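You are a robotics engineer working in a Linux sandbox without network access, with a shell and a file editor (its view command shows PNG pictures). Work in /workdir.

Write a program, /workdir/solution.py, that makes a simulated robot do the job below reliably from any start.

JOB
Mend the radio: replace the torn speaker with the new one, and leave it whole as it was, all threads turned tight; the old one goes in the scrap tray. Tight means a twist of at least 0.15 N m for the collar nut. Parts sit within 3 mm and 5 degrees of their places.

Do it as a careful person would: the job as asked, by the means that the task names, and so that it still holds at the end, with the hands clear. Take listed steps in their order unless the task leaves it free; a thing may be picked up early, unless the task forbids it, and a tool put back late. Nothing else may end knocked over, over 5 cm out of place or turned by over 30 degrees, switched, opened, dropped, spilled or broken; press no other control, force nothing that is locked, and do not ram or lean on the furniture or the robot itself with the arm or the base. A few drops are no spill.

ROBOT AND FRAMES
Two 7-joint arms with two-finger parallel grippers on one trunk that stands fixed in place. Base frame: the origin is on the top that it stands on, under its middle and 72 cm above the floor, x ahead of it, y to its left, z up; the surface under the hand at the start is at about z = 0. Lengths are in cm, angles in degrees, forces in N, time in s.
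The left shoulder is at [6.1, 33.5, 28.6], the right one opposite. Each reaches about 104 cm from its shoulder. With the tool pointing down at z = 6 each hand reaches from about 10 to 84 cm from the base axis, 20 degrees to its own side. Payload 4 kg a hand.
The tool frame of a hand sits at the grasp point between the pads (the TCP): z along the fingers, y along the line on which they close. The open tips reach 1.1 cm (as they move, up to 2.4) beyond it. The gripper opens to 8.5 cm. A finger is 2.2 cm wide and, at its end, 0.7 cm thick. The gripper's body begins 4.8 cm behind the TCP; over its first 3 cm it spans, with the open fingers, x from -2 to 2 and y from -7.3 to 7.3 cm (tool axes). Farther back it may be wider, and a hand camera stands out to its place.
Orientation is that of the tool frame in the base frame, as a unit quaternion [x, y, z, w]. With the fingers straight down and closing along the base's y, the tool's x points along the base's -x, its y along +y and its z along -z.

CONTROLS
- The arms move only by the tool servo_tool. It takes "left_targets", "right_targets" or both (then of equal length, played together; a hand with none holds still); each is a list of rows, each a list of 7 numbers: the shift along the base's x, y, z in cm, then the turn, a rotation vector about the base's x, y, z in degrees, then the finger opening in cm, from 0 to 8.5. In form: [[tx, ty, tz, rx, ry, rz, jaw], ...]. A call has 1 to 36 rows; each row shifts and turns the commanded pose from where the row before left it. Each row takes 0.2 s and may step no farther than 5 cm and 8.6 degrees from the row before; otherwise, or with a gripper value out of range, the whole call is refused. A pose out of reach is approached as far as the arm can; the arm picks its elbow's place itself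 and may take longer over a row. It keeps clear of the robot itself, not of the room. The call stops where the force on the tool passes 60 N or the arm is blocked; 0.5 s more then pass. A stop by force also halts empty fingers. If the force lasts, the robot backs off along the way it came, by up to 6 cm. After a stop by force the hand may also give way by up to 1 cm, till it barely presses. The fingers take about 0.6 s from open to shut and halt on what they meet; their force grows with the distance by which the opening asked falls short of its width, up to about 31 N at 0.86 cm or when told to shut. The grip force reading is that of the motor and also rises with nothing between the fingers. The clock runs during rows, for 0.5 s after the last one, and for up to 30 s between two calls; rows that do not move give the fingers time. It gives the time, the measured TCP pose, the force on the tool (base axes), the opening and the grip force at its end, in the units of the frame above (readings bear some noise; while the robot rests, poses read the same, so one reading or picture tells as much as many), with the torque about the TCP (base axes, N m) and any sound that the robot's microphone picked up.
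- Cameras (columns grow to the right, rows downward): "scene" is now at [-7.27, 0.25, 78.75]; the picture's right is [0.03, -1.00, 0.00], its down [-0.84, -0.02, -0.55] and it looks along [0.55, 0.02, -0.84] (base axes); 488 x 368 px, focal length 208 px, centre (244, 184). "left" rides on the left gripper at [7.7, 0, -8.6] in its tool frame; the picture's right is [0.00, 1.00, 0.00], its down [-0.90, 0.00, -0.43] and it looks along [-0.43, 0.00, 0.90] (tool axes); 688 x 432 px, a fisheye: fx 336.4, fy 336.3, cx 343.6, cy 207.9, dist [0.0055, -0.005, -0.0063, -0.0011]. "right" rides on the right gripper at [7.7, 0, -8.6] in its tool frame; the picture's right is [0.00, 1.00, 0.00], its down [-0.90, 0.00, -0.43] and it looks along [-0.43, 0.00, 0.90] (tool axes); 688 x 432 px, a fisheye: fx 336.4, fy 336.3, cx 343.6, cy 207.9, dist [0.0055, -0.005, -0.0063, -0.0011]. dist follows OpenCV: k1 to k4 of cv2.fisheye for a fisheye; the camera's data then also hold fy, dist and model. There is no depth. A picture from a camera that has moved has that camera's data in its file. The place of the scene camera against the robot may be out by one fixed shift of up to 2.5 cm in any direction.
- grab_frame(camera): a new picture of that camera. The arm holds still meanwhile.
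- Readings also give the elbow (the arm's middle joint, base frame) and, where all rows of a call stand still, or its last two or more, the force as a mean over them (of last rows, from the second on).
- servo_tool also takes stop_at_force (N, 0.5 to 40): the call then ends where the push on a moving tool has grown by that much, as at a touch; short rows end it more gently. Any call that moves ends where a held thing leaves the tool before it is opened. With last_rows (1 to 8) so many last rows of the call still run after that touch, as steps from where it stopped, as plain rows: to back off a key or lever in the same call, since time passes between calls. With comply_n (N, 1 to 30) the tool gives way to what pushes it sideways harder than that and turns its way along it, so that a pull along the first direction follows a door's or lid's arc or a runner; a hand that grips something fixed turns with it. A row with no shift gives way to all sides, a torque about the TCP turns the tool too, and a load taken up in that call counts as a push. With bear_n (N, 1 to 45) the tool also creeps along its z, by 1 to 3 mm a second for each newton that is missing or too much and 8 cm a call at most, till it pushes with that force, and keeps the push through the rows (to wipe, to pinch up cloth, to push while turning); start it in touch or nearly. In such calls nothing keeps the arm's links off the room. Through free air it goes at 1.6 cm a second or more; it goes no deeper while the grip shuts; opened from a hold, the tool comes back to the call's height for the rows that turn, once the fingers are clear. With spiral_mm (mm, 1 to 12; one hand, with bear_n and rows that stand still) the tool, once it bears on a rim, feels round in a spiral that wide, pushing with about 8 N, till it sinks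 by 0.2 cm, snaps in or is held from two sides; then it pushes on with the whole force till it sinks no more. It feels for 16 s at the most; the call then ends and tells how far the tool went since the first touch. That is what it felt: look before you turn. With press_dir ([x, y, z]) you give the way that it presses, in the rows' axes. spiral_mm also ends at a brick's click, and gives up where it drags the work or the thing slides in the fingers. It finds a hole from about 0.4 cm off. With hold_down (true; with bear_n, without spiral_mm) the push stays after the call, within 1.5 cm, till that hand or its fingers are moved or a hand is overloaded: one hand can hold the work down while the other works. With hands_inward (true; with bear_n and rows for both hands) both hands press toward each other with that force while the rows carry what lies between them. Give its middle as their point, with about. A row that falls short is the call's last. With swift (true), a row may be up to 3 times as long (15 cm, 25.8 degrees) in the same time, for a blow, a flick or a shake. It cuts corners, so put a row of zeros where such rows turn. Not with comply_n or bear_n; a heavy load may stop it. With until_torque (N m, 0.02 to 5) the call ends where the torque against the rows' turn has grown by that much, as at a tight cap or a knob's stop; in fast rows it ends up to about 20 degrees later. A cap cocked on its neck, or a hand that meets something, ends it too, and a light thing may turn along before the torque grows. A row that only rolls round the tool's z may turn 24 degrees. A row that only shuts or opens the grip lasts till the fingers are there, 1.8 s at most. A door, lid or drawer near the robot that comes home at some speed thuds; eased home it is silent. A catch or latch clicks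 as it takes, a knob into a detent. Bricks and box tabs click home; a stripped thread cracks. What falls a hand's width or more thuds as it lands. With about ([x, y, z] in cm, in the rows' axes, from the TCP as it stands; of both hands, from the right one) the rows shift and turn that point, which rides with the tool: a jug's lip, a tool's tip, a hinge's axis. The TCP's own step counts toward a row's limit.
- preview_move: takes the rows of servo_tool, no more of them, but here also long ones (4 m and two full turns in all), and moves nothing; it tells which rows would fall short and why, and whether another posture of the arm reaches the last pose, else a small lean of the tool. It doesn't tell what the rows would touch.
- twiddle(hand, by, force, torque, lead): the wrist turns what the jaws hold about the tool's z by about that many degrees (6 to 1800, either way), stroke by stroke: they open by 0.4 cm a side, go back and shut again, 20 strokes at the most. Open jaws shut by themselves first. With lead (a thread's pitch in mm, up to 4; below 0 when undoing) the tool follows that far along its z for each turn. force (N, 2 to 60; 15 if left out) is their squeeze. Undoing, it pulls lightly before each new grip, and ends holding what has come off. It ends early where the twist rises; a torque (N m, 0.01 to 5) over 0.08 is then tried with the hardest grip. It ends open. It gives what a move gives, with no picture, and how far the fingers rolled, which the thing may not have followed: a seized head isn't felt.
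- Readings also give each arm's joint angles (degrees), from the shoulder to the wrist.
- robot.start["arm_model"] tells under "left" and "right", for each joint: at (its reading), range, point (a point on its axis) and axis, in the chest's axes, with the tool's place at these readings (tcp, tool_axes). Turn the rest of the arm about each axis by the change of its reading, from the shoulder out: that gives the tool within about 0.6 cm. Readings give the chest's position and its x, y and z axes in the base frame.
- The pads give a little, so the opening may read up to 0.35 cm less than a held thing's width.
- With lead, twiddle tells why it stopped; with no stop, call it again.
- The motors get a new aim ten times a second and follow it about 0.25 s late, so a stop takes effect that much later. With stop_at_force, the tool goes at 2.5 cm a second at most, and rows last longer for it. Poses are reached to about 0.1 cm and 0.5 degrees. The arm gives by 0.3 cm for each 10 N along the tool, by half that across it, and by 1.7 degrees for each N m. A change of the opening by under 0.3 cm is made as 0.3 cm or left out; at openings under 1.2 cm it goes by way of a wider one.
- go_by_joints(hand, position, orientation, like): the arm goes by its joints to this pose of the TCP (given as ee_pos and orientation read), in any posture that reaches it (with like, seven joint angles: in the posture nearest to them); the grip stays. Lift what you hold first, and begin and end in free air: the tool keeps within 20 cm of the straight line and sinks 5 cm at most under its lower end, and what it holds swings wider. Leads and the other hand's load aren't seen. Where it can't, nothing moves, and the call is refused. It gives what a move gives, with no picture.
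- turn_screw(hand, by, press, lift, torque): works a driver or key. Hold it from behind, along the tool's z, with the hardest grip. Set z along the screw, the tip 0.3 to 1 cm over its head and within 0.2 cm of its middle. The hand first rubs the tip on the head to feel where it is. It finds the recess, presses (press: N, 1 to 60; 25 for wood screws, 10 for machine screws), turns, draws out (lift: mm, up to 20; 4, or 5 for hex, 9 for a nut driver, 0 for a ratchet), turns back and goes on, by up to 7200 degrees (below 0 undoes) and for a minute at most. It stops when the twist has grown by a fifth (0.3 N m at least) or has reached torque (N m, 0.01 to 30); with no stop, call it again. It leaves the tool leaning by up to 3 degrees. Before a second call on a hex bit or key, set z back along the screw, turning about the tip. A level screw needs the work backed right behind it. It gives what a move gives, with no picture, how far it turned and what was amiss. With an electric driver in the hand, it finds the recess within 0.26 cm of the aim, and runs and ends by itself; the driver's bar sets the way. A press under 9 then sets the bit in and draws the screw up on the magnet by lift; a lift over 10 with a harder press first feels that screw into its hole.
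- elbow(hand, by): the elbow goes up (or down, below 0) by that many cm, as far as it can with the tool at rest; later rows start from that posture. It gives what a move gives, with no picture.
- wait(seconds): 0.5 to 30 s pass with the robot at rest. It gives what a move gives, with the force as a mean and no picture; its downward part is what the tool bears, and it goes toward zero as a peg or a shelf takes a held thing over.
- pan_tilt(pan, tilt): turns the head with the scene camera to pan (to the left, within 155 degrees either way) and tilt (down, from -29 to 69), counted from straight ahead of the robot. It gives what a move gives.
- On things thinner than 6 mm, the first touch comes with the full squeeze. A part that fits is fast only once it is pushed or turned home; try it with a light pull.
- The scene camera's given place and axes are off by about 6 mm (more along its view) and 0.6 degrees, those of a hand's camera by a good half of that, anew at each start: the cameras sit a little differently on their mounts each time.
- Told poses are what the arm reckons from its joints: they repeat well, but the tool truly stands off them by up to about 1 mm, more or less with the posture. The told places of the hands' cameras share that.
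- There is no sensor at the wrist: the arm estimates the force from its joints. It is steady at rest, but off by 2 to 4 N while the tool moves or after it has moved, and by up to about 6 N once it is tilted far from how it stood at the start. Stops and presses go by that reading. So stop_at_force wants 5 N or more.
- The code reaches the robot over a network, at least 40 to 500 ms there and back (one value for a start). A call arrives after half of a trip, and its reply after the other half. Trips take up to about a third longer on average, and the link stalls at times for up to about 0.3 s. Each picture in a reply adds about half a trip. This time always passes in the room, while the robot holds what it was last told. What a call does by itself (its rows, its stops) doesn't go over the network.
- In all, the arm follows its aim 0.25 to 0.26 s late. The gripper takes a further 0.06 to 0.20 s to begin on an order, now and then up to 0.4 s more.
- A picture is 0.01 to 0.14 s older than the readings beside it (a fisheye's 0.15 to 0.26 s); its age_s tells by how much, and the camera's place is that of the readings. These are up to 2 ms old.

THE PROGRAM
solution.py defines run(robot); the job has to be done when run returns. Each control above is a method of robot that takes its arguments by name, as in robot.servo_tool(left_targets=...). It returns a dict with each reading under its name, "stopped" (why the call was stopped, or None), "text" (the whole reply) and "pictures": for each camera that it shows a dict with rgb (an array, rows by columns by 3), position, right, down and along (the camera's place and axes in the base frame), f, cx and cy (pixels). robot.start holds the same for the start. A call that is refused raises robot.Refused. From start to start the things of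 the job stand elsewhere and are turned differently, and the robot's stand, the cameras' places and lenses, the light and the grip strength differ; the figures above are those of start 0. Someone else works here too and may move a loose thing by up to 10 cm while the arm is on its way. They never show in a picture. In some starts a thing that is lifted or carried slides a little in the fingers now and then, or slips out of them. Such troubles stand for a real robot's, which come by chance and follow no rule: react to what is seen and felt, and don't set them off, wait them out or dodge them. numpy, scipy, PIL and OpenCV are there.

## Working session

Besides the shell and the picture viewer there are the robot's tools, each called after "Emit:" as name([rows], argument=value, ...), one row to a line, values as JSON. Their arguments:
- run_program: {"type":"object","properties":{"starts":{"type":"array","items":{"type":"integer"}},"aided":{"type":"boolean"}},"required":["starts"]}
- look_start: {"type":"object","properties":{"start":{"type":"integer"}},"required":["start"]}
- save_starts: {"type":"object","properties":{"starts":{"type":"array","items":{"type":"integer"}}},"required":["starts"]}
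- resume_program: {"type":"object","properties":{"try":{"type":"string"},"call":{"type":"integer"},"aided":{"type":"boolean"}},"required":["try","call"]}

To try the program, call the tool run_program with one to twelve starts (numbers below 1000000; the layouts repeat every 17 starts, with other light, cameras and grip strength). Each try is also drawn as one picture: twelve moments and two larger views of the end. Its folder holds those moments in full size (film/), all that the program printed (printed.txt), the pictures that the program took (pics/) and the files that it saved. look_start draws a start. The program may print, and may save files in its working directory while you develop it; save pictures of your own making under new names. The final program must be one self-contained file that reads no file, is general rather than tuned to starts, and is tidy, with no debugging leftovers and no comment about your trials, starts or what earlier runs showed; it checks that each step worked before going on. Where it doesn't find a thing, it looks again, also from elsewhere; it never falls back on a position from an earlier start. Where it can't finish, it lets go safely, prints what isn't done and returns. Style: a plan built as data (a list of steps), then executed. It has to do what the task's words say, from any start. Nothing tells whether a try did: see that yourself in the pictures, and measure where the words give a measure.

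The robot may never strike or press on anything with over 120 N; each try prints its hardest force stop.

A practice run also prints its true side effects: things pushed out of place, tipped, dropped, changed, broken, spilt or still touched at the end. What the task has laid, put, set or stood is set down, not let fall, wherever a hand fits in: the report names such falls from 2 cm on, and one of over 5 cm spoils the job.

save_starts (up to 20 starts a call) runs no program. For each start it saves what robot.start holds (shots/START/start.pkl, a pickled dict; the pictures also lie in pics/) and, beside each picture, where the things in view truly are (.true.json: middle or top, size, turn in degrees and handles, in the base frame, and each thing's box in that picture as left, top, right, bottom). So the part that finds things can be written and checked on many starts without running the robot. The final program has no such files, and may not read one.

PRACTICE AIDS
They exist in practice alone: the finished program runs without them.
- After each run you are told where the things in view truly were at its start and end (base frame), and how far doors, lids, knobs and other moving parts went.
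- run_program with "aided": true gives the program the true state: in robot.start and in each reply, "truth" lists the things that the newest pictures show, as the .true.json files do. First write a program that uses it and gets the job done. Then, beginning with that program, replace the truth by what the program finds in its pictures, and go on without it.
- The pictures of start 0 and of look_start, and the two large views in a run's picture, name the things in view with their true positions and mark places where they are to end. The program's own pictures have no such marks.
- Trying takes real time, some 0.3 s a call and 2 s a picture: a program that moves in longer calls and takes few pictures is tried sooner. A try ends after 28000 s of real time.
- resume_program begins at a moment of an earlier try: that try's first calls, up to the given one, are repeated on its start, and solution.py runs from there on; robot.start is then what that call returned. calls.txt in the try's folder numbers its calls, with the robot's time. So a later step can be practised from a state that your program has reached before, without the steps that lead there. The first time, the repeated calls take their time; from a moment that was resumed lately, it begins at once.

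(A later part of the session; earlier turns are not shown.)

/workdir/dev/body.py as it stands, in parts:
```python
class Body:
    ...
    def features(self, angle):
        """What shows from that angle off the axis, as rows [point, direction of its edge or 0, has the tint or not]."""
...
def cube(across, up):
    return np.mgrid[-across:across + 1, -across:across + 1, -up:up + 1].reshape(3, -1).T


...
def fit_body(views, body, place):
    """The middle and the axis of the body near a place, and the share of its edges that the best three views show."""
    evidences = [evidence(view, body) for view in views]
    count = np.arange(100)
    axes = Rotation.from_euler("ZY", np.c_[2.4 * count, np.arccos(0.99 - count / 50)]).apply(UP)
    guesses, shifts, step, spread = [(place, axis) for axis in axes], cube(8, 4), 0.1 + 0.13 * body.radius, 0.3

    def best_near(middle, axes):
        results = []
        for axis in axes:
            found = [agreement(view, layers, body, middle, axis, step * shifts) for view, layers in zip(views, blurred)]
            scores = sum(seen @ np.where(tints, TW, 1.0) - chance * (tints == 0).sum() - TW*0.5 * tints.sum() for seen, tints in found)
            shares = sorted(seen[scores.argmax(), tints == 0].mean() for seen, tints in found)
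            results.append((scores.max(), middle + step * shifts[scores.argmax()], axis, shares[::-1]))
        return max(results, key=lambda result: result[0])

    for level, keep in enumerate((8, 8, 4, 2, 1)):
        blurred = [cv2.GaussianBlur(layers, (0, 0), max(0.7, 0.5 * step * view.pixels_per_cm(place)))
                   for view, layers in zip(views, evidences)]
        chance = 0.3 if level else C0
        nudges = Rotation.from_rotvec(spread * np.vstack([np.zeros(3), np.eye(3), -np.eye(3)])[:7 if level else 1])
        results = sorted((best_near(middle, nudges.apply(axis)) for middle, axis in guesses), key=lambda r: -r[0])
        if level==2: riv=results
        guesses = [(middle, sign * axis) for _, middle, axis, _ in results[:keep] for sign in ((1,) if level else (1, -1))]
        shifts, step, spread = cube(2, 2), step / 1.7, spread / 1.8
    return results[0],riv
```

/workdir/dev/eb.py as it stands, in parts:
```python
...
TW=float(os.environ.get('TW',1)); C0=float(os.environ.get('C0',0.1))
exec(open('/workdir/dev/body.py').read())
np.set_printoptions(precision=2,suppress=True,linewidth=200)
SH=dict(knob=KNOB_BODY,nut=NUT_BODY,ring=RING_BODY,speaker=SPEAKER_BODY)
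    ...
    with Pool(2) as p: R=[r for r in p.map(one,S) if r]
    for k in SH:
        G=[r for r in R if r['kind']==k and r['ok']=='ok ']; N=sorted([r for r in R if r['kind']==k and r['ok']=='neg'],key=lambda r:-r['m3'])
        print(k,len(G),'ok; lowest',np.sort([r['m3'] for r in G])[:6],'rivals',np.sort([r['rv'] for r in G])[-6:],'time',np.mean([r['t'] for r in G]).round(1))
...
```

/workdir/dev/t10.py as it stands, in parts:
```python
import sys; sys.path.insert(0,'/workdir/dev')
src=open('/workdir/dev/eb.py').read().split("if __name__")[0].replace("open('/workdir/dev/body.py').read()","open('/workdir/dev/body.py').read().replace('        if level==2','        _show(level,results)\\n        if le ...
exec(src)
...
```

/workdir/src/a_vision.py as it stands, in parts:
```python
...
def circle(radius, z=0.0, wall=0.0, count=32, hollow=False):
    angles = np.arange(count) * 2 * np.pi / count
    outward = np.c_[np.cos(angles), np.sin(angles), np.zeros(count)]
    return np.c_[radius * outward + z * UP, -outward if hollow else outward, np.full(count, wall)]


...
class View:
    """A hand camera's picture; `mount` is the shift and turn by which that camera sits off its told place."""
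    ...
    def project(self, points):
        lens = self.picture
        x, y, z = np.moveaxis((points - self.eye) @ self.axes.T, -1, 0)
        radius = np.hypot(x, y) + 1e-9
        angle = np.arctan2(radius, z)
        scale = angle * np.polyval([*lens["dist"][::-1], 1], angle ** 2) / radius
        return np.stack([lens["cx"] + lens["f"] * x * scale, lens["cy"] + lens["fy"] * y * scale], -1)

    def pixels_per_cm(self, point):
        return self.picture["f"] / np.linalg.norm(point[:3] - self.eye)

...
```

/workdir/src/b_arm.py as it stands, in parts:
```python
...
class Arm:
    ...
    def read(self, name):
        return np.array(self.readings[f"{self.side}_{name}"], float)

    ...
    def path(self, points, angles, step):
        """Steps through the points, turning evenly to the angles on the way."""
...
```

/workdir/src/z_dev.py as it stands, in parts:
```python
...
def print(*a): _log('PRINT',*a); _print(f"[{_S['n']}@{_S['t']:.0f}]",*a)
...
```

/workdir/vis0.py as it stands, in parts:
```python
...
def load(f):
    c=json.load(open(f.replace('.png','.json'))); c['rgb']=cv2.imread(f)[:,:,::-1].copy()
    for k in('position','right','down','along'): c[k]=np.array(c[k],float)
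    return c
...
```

```bash
cd /workdir && python3 - <<'E'
s=open('dev/body.py').read()
old=s[s.index("    for level, keep in enumerate((8, 8"):]
new='''    for level, keep in enumerate(KEEP):
        blurred = [cv2.GaussianBlur(layers, (0, 0), max(0.7, BL * step * view.pixels_per_cm(place)))
                   for view, layers in zip(views, evidences)]
        chance = min(0.3, C0 + 0.07 * level)
        nudges = Rotation.from_rotvec(spread * np.vstack([np.zeros(3), np.eye(3), -np.eye(3)])[:7 if level else 1])
        results = sorted((best_near(middle, nudges.apply(axis)) for middle, axis in guesses), key=lambda r: -r[0])
        if level==3: riv=results
        guesses = []
        for _, middle, axis, _ in results:
            if len(guesses) < keep and not any(axis @ other > np.cos(1.5 * spread) and np.linalg.norm(middle - at) < 3 * step for at, other in guesses):
                guesses.append((middle, axis))
        if level == 1:
            guesses += [(middle, -axis) for middle, axis in guesses[:4]]
        shifts, step, spread = cube(2, 2), step / SHR, spread / SHR
    return results[0],riv
'''
open('dev/body.py','w').write(s.replace(old,new))
s=open('dev/eb.py').read()
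s=s.replace("exec(open('/workdir/dev/body.py')","KEEP=eval(os.environ.get('KEEP','(20,10,8,5,3,2,1)')); BL=float(os.environ.get('BL',0.6)); SHR=float(os.environ.get('SHR',1.45))\nHARD='024/21:545 024/21:577 024/20:54 020:2 020:9 024/20:189 020:30 020:43 020:3 020:19 024/20:879 020:1 020:23 024/21:739'.split()\nexec(open('/workdir/dev/body.py')",1)
s=s.replace("    for k in SH:\n","    if len(sys.argv)>2: print(' | '.join(r['txt'].split()[2]+' '+r['ok']+' %.0f %.2f r%.2f'%(r['lean'],r['m3'],r['rv']) for r in R),np.mean([r['t'] for r in R]).round(1)); sys.exit()\n    for k in SH:\n")
open('dev/eb.py','w').write(s)
E
export OMP_NUM_THREADS=1; for cfg in "TW=1" "TW=0.4" "TW=0.4 BL=0.85" "TW=1 BL=0.85 C0=0.0"; do echo $cfg; env $cfg python3 dev/eb.py "s['tag'] in HARD" x; done
```

```text
TW=1
020:1 ok  4 0.75 r0.84 | 020:2 ok  93 0.53 r0.74 | 020:3 ok  172 0.67 r0.89 | 020:9 ok  6 0.83 r0.83 | 020:19 ok  49 0.76 r0.84 | 020:23 ok  87 0.63 r0.69 | 020:30 ok  172 0.46 r0.41 | 020:43 ok  178 0.54 r0.96 | 024/20:54 ok  95 0.64 r0.77 | 024/20:189 ok  88 0.59 r0.81 | 024/20:879 ok  92 0.71 r0.98 | 024/21:545 BAD 16 0.39 r0.64 | 024/21:577 neg 14 0.39 r0.77 | 024/21:739 ok  75 0.63 r0.33 6.8
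TW=0.4
020:1 ok  4 0.75 r0.76 | 020:2 ok  92 0.53 r0.75 | 020:3 ok  172 0.67 r0.92 | 020:9 ok  12 0.85 r0.81 | 020:19 ok  52 0.75 r0.75 | 020:23 ok  87 0.63 r0.77 | 020:30 ok  172 0.46 r0.32 | 020:43 ok  177 0.54 r0.96 | 024/20:54 ok  93 0.64 r0.87 | 024/20:189 ok  88 0.59 r0.75 | 024/20:879 ok  92 0.72 r1.00 | 024/21:545 BAD 16 0.39 r0.39 | 024/21:577 neg 100 0.50 r0.39 | 024/21:739 ok  75 0.63 r0.19 6.8
TW=0.4 BL=0.85
020:1 ok  6 0.75 r0.83 | 020:2 ok  92 0.53 r0.72 | 020:3 ok  172 0.66 r0.91 | 020:9 ok  12 0.85 r0.82 | 020:19 ok  49 0.76 r0.74 | 020:23 ok  87 0.63 r0.75 | 020:30 ok  172 0.46 r0.30 | 020:43 ok  179 0.55 r0.95 | 024/20:54 ok  93 0.64 r0.71 | 024/20:189 ok  89 0.60 r0.74 | 024/20:879 ok  92 0.72 r0.99 | 024/21:545 BAD 99 0.50 r0.36 | 024/21:577 neg 100 0.50 r0.19 | 024/21:739 ok  75 0.63 r0.17 6.8
TW=1 BL=0.85 C0=0.0
020:1 ok  4 0.75 r0.99 | 020:2 ok  93 0.53 r0.80 | 020:3 BAD 168 0.65 r0.82 | 020:9 ok  7 0.84 r0.95 | 020:19 ok  49 0.76 r0.95 | 020:23 ok  87 0.63 r0.78 | 020:30 ok  172 0.46 r0.60 | 020:43 ok  178 0.54 r0.83 | 024/20:54 ok  93 0.64 r0.86 | 024/20:189 ok  90 0.60 r0.86 | 024/20:879 ok  92 0.71 r0.99 | 024/21:545 BAD 14 0.39 r0.83 | 024/21:577 neg 13 0.39 r0.75 | 024/21:739 ok  75 0.63 r0.56 6.5
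```

```bash
cd /workdir && cat > dev/t11.py <<'E'
import sys; sys.path.insert(0,'/workdir/dev')
exec(open('/workdir/dev/eb.py').read().split("if __name__")[0])
def tile(v,body,c,ax,S=200):
    cc=v.project(c); h=(body.radius*1.6+0.3)*336/np.linalg.norm(v.eye-c); k=S/(2*h)
    im=cv2.warpAffine(np.ascontiguousarray(v.picture['rgb'][:,:,::-1]),np.array([[-k,0,S/2+k*cc[0]],[0,-k,S/2+k*cc[1]]]),(S,S),flags=cv2.INTER_CUBIC)
    ray=(v.eye-c)/np.linalg.norm(v.eye-c); side=np.cross(ax,ray); side/=np.linalg.norm(side); F=np.array([np.cross(side,ax),side,ax]); R=body.features(2*round(np.degrees(np.arccos(ax@ray))/2))
    for u,t in zip(v.project(c+R[:,:3]@F),R[:,6]): cv2.circle(im,tuple(np.round(S/2-k*(u-cc)).astype(int).tolist()),1,(0,255,0) if t==0 else (255,0,0),-1)
    return im
T=[]
for s in pickle.load(open('/workdir/dev/samples.pkl','rb')):
    if s['tag'] in sys.argv[1:]:
        V=[View(load(f),s['mount']) for f in s['files']]; body=SH[s['kind']]
        for pl in (s['true'],s['place']):
            (sc,c,ax,per),riv=fit_body(V,body,pl); print(s['tag'],sc,c-s['true'],ax,np.array(per))
            T.append(np.hstack([tile(v,body,c,ax) for v in (V+V)[:5]]))
cv2.imwrite('m1.png',np.vstack(T))
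E
TW=0.4 BL=0.85 python3 dev/t11.py 024/21:545 020:30
```

```text
020:30 50.327063733629295 [-0.08  0.08 -0.26] [ 0.05 -0.03 -1.  ] [0.58 0.44 0.41 0.24]
020:30 50.47358475057551 [-0.07  0.06 -0.21] [ 0.05 -0.04 -1.  ] [0.57 0.45 0.41 0.24]
024/21:545 27.814760263614787 [ 1.48 -1.3  -0.  ] [ 0.91 -0.01  0.41] [0.61 0.56 0.19 0.16 0.06]
024/21:545 43.428729919963835 [-3.51 -5.01 -2.59] [ 0.01  0.99 -0.16] [0.59 0.47 0.44 0.25 0.18]
```

View /workdir/m1.png

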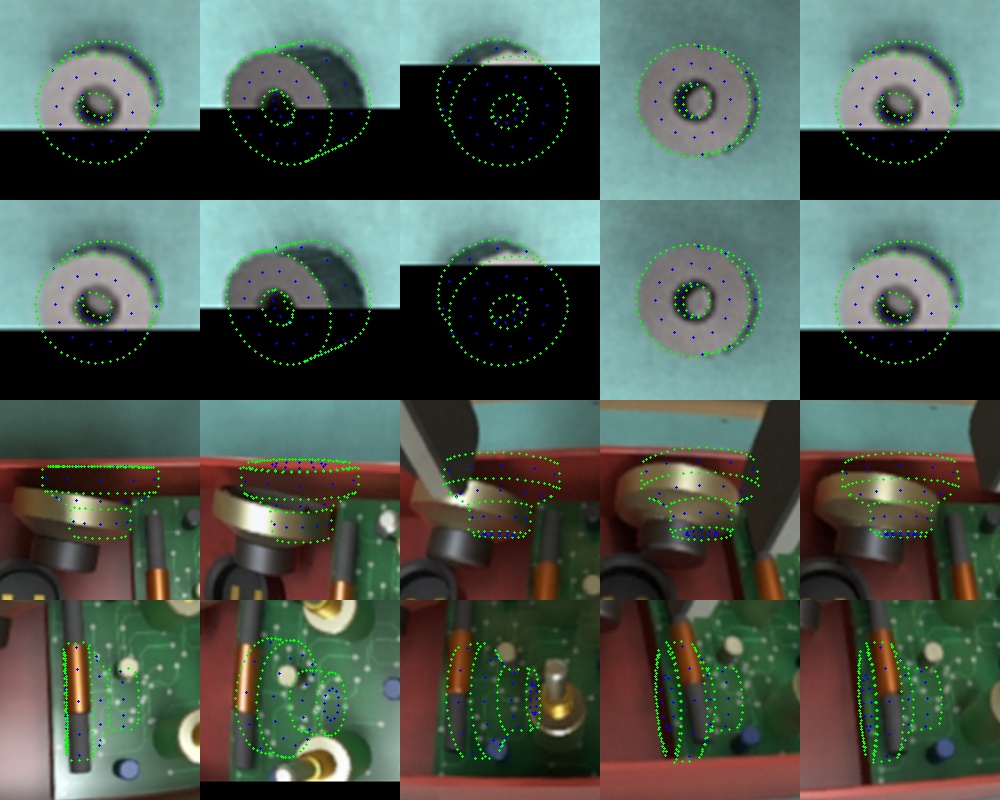

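```bash
cd /workdir && ls && wc -l src/*.py dev/*.py && cat build.sh && cat src/a_vision.py
```

```text
__pycache__
build.sh
dev
dump.py
e1.py
e10.py
e11.py
e12.py
e13.py
e2.py
e3.py
e4.py
e5.py
e6.py
e7.py
e8.py
e9.py
final.py
lib0.py
m1.png
m2.png
mont.py
pics
pre.py
runs
shots
solution.py
src
src_v1
start0
vis0.py
   328 src/a_vision.py
   143 src/b_arm.py
   678 src/c_job.py
    67 src/z_dev.py
   106 dev/body.py
    48 dev/bundle.py
    24 dev/draw.py
    33 dev/ds.py
    26 dev/eb.py
    20 dev/ev.py
    17 dev/geo.py
    15 dev/lg.py
    17 dev/parts.py
    38 dev/samples.py
    21 dev/t1.py
     7 dev/t10.py
    16 dev/t11.py
    17 dev/t2.py
    31 dev/t3.py
    13 dev/t4.py
    32 dev/t5.py
    26 dev/t6.py
    16 dev/t7.py
    13 dev/t8.py
    22 dev/t9.py
    40 dev/x1.py
    11 dev/x2.py
    50 dev/x3.py
    28 dev/x4.py
    34 dev/x5.py
  1937 total
#!/bin/bash
cd /workdir
cat src/a_vision.py src/b_arm.py src/c_job.py > final.py
if [ "$1" = final ]; then cp final.py solution.py; else
(cat final.py; echo "_TRACE='examine measure_radio steady_radio take_off scrap put_on grasp set_down unscrew lower_in push_on screw_on tighten find find_radio find_tray search recover fetch tip locate fetch_front check_seated offset_in_hand park'.split()"; cat src/z_dev.py $2) > solution.py; fi
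python3 -m py_compile solution.py && wc -l final.py
"""Mend the radio: take it apart, swap the torn speaker for the new one, and put it together again.

Lengths are in cm, angles in degrees. A pose is [x, y, z, yaw, pitch, roll] of the middle of a thing's top face.
"""
import cv2
import numpy as np
from scipy.optimize import least_squares
from scipy.spatial.transform import Rotation

X, Y, Z, YAW, PITCH, ROLL = range(6)
UP = np.array([0.0, 0.0, 1.0])


def turn(yaw, pitch=0.0, roll=0.0):
    return Rotation.from_euler("ZYX", [yaw, pitch, roll], degrees=True)


def wrap(angle, period=360.0):
    return (angle + period / 2) % period - period / 2


def point_of(pose, local):
    return pose[:3] + turn(*pose[3:]).apply(local)


def apart(a, b):
    """The level distance between places."""
    return np.linalg.norm(np.asarray(a)[..., :2] - np.asarray(b)[..., :2], axis=-1)


def lean_of(pose):
    """By how much, and toward which yaw, a thing's axis leans from upright."""
    x, y, z = turn(*pose[3:]).apply(UP)
    return np.degrees(np.arctan2(np.hypot(x, y), z)), np.degrees(np.arctan2(y, x))


def grid(centre, radius, step):
    ticks = np.arange(-radius, radius + step / 2, step)
    return np.asarray(centre)[:3] + np.stack(np.meshgrid(ticks, ticks, [0.0]), -1).reshape(-1, 3)


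# ---------------------------------------------------------------- what the things look like

def line(start, end, z=0.0, wall=0.0, count=8):
    """Edge points as rows [place, normal, height of the wall below]; the normal points to the right of the way."""
    start, end = np.array(start, float), np.array(end, float)
    places = start + np.outer((np.arange(count) + 0.5) / count, end - start)
    dx, dy = (end - start) / np.linalg.norm(end - start)
    return np.c_[places, np.tile([z, dy, -dx, 0.0, wall], (count, 1))]


def box(x0, x1, y0, y1, z=0.0, wall=0.0, step=1.0, hollow=False):
    corners = [(x0, y0), (x1, y0), (x1, y1), (x0, y1)][::-1 if hollow else 1]
    sides = zip(corners, corners[1:] + corners[:1])
    return np.vstack([line(a, b, z, wall, max(1, int(apart(a, b) / step))) for a, b in sides])


def circle(radius, z=0.0, wall=0.0, count=32, hollow=False):
    angles = np.arange(count) * 2 * np.pi / count
    outward = np.c_[np.cos(angles), np.sin(angles), np.zeros(count)]
    return np.c_[radius * outward + z * UP, -outward if hollow else outward, np.full(count, wall)]


class Look:
    """Edges across which a mix of the log colours falls by at least `contrast`, sought on a grid that wide."""

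    def __init__(self, mix, contrast, step, outline, detail=(), angular=False):
        self.mix, self.contrast, self.step, self.angular = mix, contrast, step, angular
        self.outline = np.vstack(outline)
        self.detail = np.vstack([np.empty((0, 7)), *detail])
        self.edges = np.vstack([self.outline, self.detail])


GRILLE = [box(0.82 * i - 0.13, 0.82 * i + 0.27, 0.63, 7.98, step=1.2, hollow=True) for i in range(-5, 6)]
DIAL = box(-3.7, 3.7, -1.88, -0.52, z=1.4, step=0.7, hollow=True)
FRONT = Look((1, 0, 0), 0.15, 0.9, [box(-5.3, 5.3, -9, 9, step=0.8)], [DIAL, *GRILLE], angular=True)
CASE = Look((1, -1, 0), 0.3, 0.9, [box(-5.3, 5.3, -9, 9, wall=4.6, step=0.6)], angular=True)
TRAY = Look((1, -1, 0), 0.08, 0.9, [box(-5.45, 5.45, -5.95, 5.95)], angular=True)
KNOB = Look((0, -1, 0), 0.2, 0.2, [circle(1.09, wall=1.9), circle(0.83, hollow=True)])
NUT_TOP = Look((1, -0.7, 0), 0.1, 0.2, [circle(1.29, count=40)])
NUT_SIDE = Look((1, 0, -1), 0.2, 0.25, [circle(1.29, wall=1.2, count=40)])
RING = Look((-0.3, -0.7, 1), 0.1, 0.3, [circle(2.9, wall=1.0), circle(2.1, wall=0.5, hollow=True)])
NEW_SPEAKER = Look((-0.5, -0.5, 0), 0.15, 0.25, [circle(2.27, count=48)])
TORN_SPEAKER = Look((1, -1, 0), 0.12, 0.3, [circle(2.5, count=48)])


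class Body:
    """A round part however it lies: its profile as (radius, z), the leans at which it rests, the bounds of its tints.

    Tints are the logs of red over green, of green over blue, and of green over the mat's green.
    Within `cap` of the axis, the top face has another tint. `tolerance` is the misfit up to which a patch is the part.
    """

    def __init__(self, profile, leans, least, most, cap=0.0, tolerance=0.45):
        self.leans, self.least, self.most, self.cap, self.tolerance = leans, least, most, cap, tolerance
        rows, profile = [], np.array(profile, float)
        for start, end in zip(profile, profile[1:]):
            outward, upward = (end - start)[::-1] * [-1, 1] / apart(start, end)
            for radius, z in np.linspace(start, end, 2 + int(apart(start, end) / 0.7)):
                ring = circle(radius, z, count=24)
                rows.append(np.c_[ring[:, :3], outward * ring[:, 3:6] + upward * UP])
        self.points, self.normals = np.hsplit(np.vstack(rows), 2)
        self.tinted = np.linalg.norm(self.points, axis=1) > cap
        self.radius, self.height = profile[:, 0].max(), -profile[:, 1].min()
        self.waist = UP * profile[profile[:, 0] == self.radius, 1].mean()


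MAT_TINTS = (-0.28, 0.02, 0.0)
KNOB_BODY = Body([(0.2, 0), (0.65, 0), (0.95, -0.01), (1.14, -0.2), (1.14, -1.9), (0.4, -1.9)],
                 (0, 90, 180), (-0.15, -0.2, -9), (0.2, 0.25, -0.25), cap=0.8, tolerance=0.28)
NUT_BODY = Body([(0.75, 0), (1.28, 0), (1.28, -0.8), (0.95, -0.8), (0.95, -1.2), (0.75, -1.2)],
                (0, 90, 180), (-0.5, 0.4, -9), (0.45, 9, 9))
RING_BODY = Body([(2.15, 0), (2.9, 0), (2.9, -1), (2.55, -1), (2.55, -0.5), (2.15, -0.5)],
                 (0, 40, 90), (-9, -9, -9), (0, -0.2, 9))
SPEAKER_BODY = Body([(0.5, 0), (2.5, 0), (2.5, -1), (1.3, -1.5), (1.3, -2.9), (0.5, -2.9)],
                    (0, 58, 90, 180), (-0.16, -0.2, -9), (0.22, 0.45, 9))


# ---------------------------------------------------------------- finding things in pictures

def sample(layer, pixels):
    layer, pixels = np.asarray(layer, np.float32), pixels.astype(np.float32)
    return np.vstack([cv2.remap(layer, pixels[i:i + 30000], None, cv2.INTER_LINEAR, borderMode=cv2.BORDER_REPLICATE)
                      for i in range(0, len(pixels), 30000)])


class View:
    """A hand camera's picture; `mount` is the shift and turn by which that camera sits off its told place."""

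    FINGER_ROW = 258

    def __init__(self, picture, mount):
        self.picture = picture
        self.colours = cv2.GaussianBlur(np.log(np.asarray(picture["rgb"], np.float32) + 30), (0, 0), 0.7)
        self.remount(mount)

    def remount(self, mount):
        told = np.array([self.picture[axis] for axis in ("right", "down", "along")], float)
        self.eye = np.array(self.picture["position"], float) + mount[:3] @ told
        self.axes = Rotation.from_rotvec(mount[3:], degrees=True).as_matrix() @ told

    def project(self, points):
        lens = self.picture
        x, y, z = np.moveaxis((points - self.eye) @ self.axes.T, -1, 0)
        radius = np.hypot(x, y) + 1e-9
        angle = np.arctan2(radius, z)
        scale = angle * np.polyval([*lens["dist"][::-1], 1], angle ** 2) / radius
        return np.stack([lens["cx"] + lens["f"] * x * scale, lens["cy"] + lens["fy"] * y * scale], -1)

    def pixels_per_cm(self, point):
        return self.picture["f"] / np.linalg.norm(point[:3] - self.eye)

    def shows(self, points):
        """Whether the points lie in the part of the picture that the fingers leave free."""
        u, v = np.moveaxis(self.project(points), -1, 0)
        return (abs(u - self.picture["cx"]) < 290) & (v > 8) & (v < self.FINGER_ROW)

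    def mixed(self, mix):
        return self.colours @ np.array(mix, np.float32)

    def mask(self, body):
        """Where the picture has the body's tints; the teal mat tells the colour of the light."""
        tints = self.mixed([[1, 0, 0], [-1, 1, 1], [0, -1, 0]])
        teal = (tints[..., 0] < -0.15) & (abs(tints[..., 1]) < 0.15)
        if teal.any():
            tints += MAT_TINTS - np.median(tints[teal], axis=0)
        return np.all((tints > body.least) & (tints < body.most), axis=-1).astype(np.uint8)

    def edges(self, edges, places, rotation):
        """Edge points and normals in the base frame; a wall that faces the camera shows its foot as the outline."""
        points = places + rotation.apply(edges[:, :3])
        normals = rotation.apply(edges[:, 3:6])
        facing = ((self.eye - points) * normals).sum(-1) > 0
        return points - (facing * edges[:, 6])[..., None] * rotation.apply(UP), normals

    def match(self, look, edges, pose, reach):
        """For each edge point: the nearest pixel on a fitting edge, the normal there, and whether there is one."""
        rotation = turn(*pose[3:])
        points, normals = self.edges(edges, pose[:3], rotation)
        pixels = self.project(points)
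        along = self.project(points + 0.01 * np.cross(rotation.apply(UP), normals)) - pixels
        across = along[:, ::-1] * [-1, 1] / np.linalg.norm(along, axis=1)[:, None]
        steps = np.arange(-reach - 2, reach + 2.01, 0.5)
        profile = sample(self.mixed(look.mix), pixels[:, None] + steps[:, None] * across[:, None])
        fall, steps = profile[:, :-6] - profile[:, 6:], steps[3:-3]
        nearest = 1 + np.argmax(fall[:, 1:-1] * (1 - 0.4 * (steps[1:-1] / reach) ** 2), axis=1)
        before, peak, after = (fall[np.arange(len(nearest)), nearest + k] for k in (-1, 0, 1))
        shift = steps[nearest] + 0.25 * np.clip((after - before) / (2 * peak - before - after + 1e-6), -1, 1)
        return pixels + shift[:, None] * across, across, (peak > look.contrast) & (peak >= np.maximum(before, after))

    def misfit(self, edges, pose, matches):
        pixels, across, found = matches
        points, _ = self.edges(edges, pose[:3], turn(*pose[3:]))
        return ((self.project(points) - pixels) * across).sum(1)[found]


def fit(view, look, pose, free, rough=False):
    """Refine the `free` entries of a pose; also gives the share of the edges that are seen where they should be."""
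    pose, free, blur = np.array(pose, float), list(free), 0.0
    reach = int(np.clip((1.3 if rough else 0.5) * look.step * view.pixels_per_cm(pose), 4, 60))
    for edges, reach in [(look.outline, reach), (look.outline, reach // 2 + 1), (look.edges, 3), (look.edges, 3)]:
        matches = view.match(look, edges, pose, reach)
        if matches[2].sum() < 8:
            return pose, 0.0

        def misfit(values):
            pose[free] = values[1:]
            return np.r_[view.misfit(edges, pose, matches) - values[0], values[0]]

        result = least_squares(misfit, [blur, *pose[free]], loss="cauchy", f_scale=reach / 4, max_nfev=12)
        blur, pose[free] = np.clip(result.x[0], -2, 2), result.x[1:]
    groups = [group for group in (look.outline, look.detail) if len(group)]
    errors = [view.misfit(group, pose, view.match(look, group, pose, 4)) - blur for group in groups]
    return pose, min((abs(error) < 1.3).sum() / len(group) for error, group in zip(errors, groups))


def detect(view, look, guess, radius, yaws=(0,), free=None, keep=4):
    """Fit the look at its likeliest places within `radius` of the guess; gives each pose with the share seen."""
    places = grid(guess, radius, look.step)
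    places = places[view.shows(places)]
    if not len(places):
        return []
    layer, scores = view.mixed(look.mix), []
    for yaw in yaws:
        points, normals = view.edges(look.outline[::2], places[:, None], turn(guess[YAW] + yaw, *guess[PITCH:]))
        inside, outside = (sample(layer, view.project(points + side * 0.8 * look.step * normals)) for side in (-1, 1))
        scores.append(np.tanh((inside - outside) / (2 * look.contrast)).mean(1))
    scores, fits = np.array(scores), []
    for _ in range(keep):
        yaw, place = np.unravel_index(scores.argmax(), scores.shape)
        if scores[yaw, place] < 0.2:
            break
        start = [*places[place], guess[YAW] + yaws[yaw], *guess[PITCH:]]
        fits.append(fit(view, look, start, free or ([X, Y, YAW] if look.angular else [X, Y]), rough=True))
        alike = abs(wrap(np.array(yaws) - yaws[yaw])) < 45
        scores[np.ix_(alike, apart(places, places[place]) < 5 * look.step)] = 0
    return fits


def best(fits, least):
    """The pose of the best of the fits, if enough of its edges are seen."""
    pose, share = max(fits, key=lambda found: found[1], default=(None, 0))
    return pose if share >= least else None


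def calibrate(views, pose):
    """The camera's mount and the front's pose from pictures of the front, whose height is known."""
    own_poses = [fit(view, FRONT, pose, [X, Y, Z, YAW], rough=True) for view in views]
    if min(share for _, share in own_poses) < 0.45:
        return None
    matches = [view.match(FRONT, FRONT.edges, own, 3) for view, (own, _) in zip(views, own_poses)]
    pose = np.array(pose, float)

    def misfit(values):
        pose[[X, Y, YAW]] = values[6:9]
        for view in views:
            view.remount(values[:6])
        pixels = [view.misfit(FRONT.edges, pose, found) - values[9] for view, found in zip(views, matches)]
        return np.concatenate([*pixels, np.tile(0.5 * values[3:6], 8)])

    start = least_squares(misfit, np.r_[np.zeros(6), pose[[X, Y, YAW]], 0.0], loss="soft_l1").x
    result = least_squares(misfit, start, loss="cauchy", f_scale=0.5)
    return (result.x[:6], pose) if np.median(abs(misfit(result.x))) < 0.6 else None


def patches(view, body, places, near, keep=3):
    """Those of the places at which the picture shows a lone patch of the body's tints, the likeliest first."""
    places, found = places[view.shows(places)], []
    if not len(places):
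        return found
    mask = cv2.morphologyEx(view.mask(body), cv2.MORPH_CLOSE, np.ones((3, 3)))
    _, holes, sizes, _ = cv2.connectedComponentsWithStats(1 - mask, connectivity=4)
    mask[sizes[holes, cv2.CC_STAT_AREA] < np.pi * (body.radius * view.pixels_per_cm(places.mean(0))) ** 2] = 1
    on, around = (np.vstack([circle(body.radius * scale, count=12)[:, :3] for scale in scales])
                  for scales in ((0.3, 0.6, 0.9), (1.6, 2.1)))
    scores = np.subtract(*(sample(mask, view.project(places[:, None] + rings)).mean(1) for rings in (on, around)))
    scores = np.where(scores > 0.2, scores + 1 - apart(places, near) / 50, 0)
    while len(found) < keep and scores.max() > 0:
        found.append(places[scores.argmax()])
        scores[apart(places, found[-1]) < 2 * body.radius] = 0
    return found


def fit_body(views, body, middle, floor=None):
    """The pose in which the body has the outline of its tints, and the misfit; with a floor, it rests on that."""
    layers = []
    for view in views:
        mask = view.mask(body)
        pixels = cv2.distanceTransform(1 - mask, cv2.DIST_L2, 5) - cv2.distanceTransform(mask, cv2.DIST_L2, 5)
        layers.append(cv2.GaussianBlur(np.clip(pixels, -99, 99), (0, 0), 0.8) / view.pixels_per_cm(middle))
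    directions = circle(1, count=24)[:, :2]
    free = [X, Y, Z, PITCH, ROLL] if floor is None else [X, Y, YAW]
    scales = np.where(np.array([*free, X]) < YAW, 1.0, 30.0)

    def errors(pose, slack, blur):
        rotation = turn(*pose[3:])
        points, normals = pose[:3] + rotation.apply(body.points), rotation.apply(body.normals)
        for view, layer in zip(views, layers):
            pixels, rays = view.project(points), view.eye - points
            beyond = np.tanh((sample(layer, pixels[None])[0] + blur) / slack)
            seen = np.clip(4 * (rays * normals).sum(1) / np.linalg.norm(rays, axis=1), 1e-6, 1)
            outline = beyond[np.argmax(pixels @ directions.T, axis=0)]
            surface = np.maximum(0, np.where(body.tinted, beyond, -beyond))
            yield np.r_[outline / np.sqrt(len(outline)), surface * np.sqrt(seen / seen.sum())]

    def refine(start, slack, steps):
        pose = start.copy()

        def misfit(values):
            pose[free] = values[:-1]
            return np.concatenate([*errors(pose, slack, values[-1]), 4 * values[-1:]])

        def slopes(values):
            here = misfit(values)
            return np.transpose([(misfit(values + step) - here) / step.sum() for step in np.diag(0.02 * scales)])

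        result = least_squares(misfit, [*pose[free], 0], slopes, x_scale=scales, max_nfev=steps)
        pose[free] = result.x[:-1]
        return result.cost, pose, sorted(error @ error for error in errors(pose, slack, result.x[-1]))

    starts = [np.r_[middle + turn(yaw, lean).apply(UP) * body.height / 2, yaw, lean, 0]
              for lean in body.leans for yaw in range(0, 360, 45 if lean % 180 else 360)]
    if floor is not None:
        for start in starts:
            start[Z] += floor - point_of(start, body.points)[:, Z].min()
    rough = sorted((refine(start, 0.6, 8) for start in starts), key=lambda found: found[0])
    _, pose, misfits = min((refine(found[1], 0.2, 25) for found in rough[:8]), key=lambda found: found[0])
    return pose, np.mean(misfits[:3])
```

```bash
cd /workdir && cat src/b_arm.py
```

```text
# ---------------------------------------------------------------- the arms

DOWN = Rotation.from_quat([0, 1, 0, 0])
OPEN, SHUT = 8.5, 0.0
HALF_FINGER = 1.1
NEAREST, FARTHEST, AHEAD = 27, 66, 56  # a hand looks from so far off its shoulder, and no farther ahead


def fingertip(gap):
    """How far the fingertips reach beyond the TCP at that opening."""
    return np.interp(gap, [2.5, 3.5, 5.0, 6.5, 8.5], [2.42, 2.32, 2.08, 1.76, 1.07])


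class Mishap(Exception):
    """An attempt went wrong; another may do."""


class GiveUp(Exception):
    """The job can't be finished."""


class Arm:
    """One arm with its gripper and camera; `readings` is the newest reply, shared by both arms.

    `bench` is the place and yaw at which the arm can tilt its hand far both ways close over the mat.
    """

    def __init__(self, robot, readings, side, shoulder, yaw_range, rest, bench, lookouts):
        self.robot, self.readings, self.side = robot, readings, side
        self.shoulder, self.yaw_range = np.array(shoulder), yaw_range
        self.rest, self.bench, self.lookouts = rest, bench, lookouts
        self.mount = np.zeros(6)
        self.jaw = self.ajar = OPEN
        self.load, self.load_gap, self.hang = None, 0.0, 0.0

    def read(self, name):
        return np.array(self.readings[f"{self.side}_{name}"], float)

    @property
    def position(self):
        return self.read("ee_pos")

    @property
    def gap(self):
        return float(self.read("finger_gap"))

    @property
    def angles(self):
        """Yaw, pitch and roll of the tool from pointing straight down, the yaw within the wrist's range."""
        yaw, pitch, roll = (Rotation.from_quat(self.read("orientation")) * DOWN.inv()).as_euler("ZYX", degrees=True)
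        middle = np.mean(self.yaw_range)
        return np.array([middle + wrap(yaw - middle), pitch, roll])

    def hold(self, part, hang):
        """Note that the fingers hold a part whose lowest point is that far below the TCP."""
        self.load, self.load_gap, self.hang = part, self.gap, hang
        part.seated = False

    def call(self, control, **arguments):
        """Run a control and tell why it stopped, if it did; a load that is gone is marked as fallen here."""
        try:
            reply = getattr(self.robot, control)(**arguments)
        except self.robot.Refused as refusal:
            raise Mishap(f"{control} was refused: {refusal}") from None
        self.readings.update(reply)
        if self.load and (self.gap < min(self.load_gap - 0.6, 1.3) or "left the tool" in str(reply["stopped"])):
            part, self.load = self.load, None
            part.fallen, part.pose = True, np.r_[self.position, self.angles]
            raise Mishap(f"the {part.name} slipped out")
        return reply["stopped"]

    def play(self, steps, **options):
        """Play steps of [shift, turn] with the jaws as last set; tells why they were stopped, if they were."""
        rows = [[*map(float, step), float(self.jaw)] for step in steps]
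        for first in range(0, len(rows), 36):
            stopped = self.call("servo_tool", **{f"{self.side}_targets": rows[first:first + 36]}, **options)
            if stopped:
                return stopped
        return None

    def path(self, points, angles, step):
        """Steps through the points, turning evenly to the angles on the way."""
        points = np.vstack([self.position, *points])
        start = self.angles
        change = np.zeros(3) if angles is None else np.r_[angles, 0, 0][:3] - start
        lengths = np.linalg.norm(np.diff(points, axis=0), axis=1) + 1e-6
        counts = np.ceil(lengths * max(1 / step, abs(change).sum() / 8 / lengths.sum())).astype(int)
        shifts = np.repeat(np.diff(points, axis=0) / counts[:, None], counts, axis=0)
        turns = Rotation.from_euler("ZYX", np.linspace(start, start + change, len(shifts) + 1), degrees=True)
        return np.c_[shifts, (turns[1:] * turns[:-1].inv()).as_rotvec(degrees=True)]

    def go(self, *points, angles=None, jaw=None, step=4.0, still=0, exact=True):
        """Move through free air; unless `exact`, as near as the arm gets will do."""
        if jaw is not None:
            self.set_jaw(jaw)
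        for way in (points, points[-1:]):
            stopped = self.play([*self.path(way, angles, step), *np.zeros((still, 6))])
            turned = angles is None or abs(wrap(np.r_[angles, 0, 0][:3] - self.angles)).max() < 5
            if (turned and np.linalg.norm(self.position - points[-1]) < 0.6) or not (exact or stopped):
                return
            if stopped:
                break
        raise Mishap(f"the {self.side} arm didn't get there ({stopped or 'out of reach'})")

    def align(self, point, angles):
        """Move to a pose and take out what error remains."""
        for _ in range(3):
            self.go(point, angles=angles, step=2.0, still=1)
            if apart(self.position, point) < 0.05:
                break

    def feel(self, point, force=7, step=0.3):
        """Move slowly toward a point; tells whether something was met on the way."""
        return bool(self.play(self.path([point], None, step), stop_at_force=force))

    def rise(self, height, step=2.0):
        if self.position[Z] < height - 0.3:
            self.go([*self.position[:2], height], step=step)

    def set_jaw(self, jaw):
        self.jaw = min(jaw, OPEN)
        if jaw != SHUT:
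            self.load, self.ajar = None, self.jaw

    def grip(self, jaw):
        self.set_jaw(jaw)
        self.play(np.zeros((1, 6)))

    def roll(self, by, rise=0.0, **options):
        """Turn the tool about its own axis."""
        count = int(np.ceil(abs(by) / 24)) or 1
        return self.play([[0, 0, rise / count, 0, 0, by / count]] * count, **options)

    def within_reach(self, place):
        place = np.array([min(place[X], AHEAD), place[Y]])
        distance = apart(place, self.shoulder)
        return self.shoulder + (place - self.shoulder) * np.clip(distance, NEAREST, FARTHEST) / distance

    def look(self):
        return View(self.robot.grab_frame(camera=self.side)["pictures"][self.side], self.mount)
```

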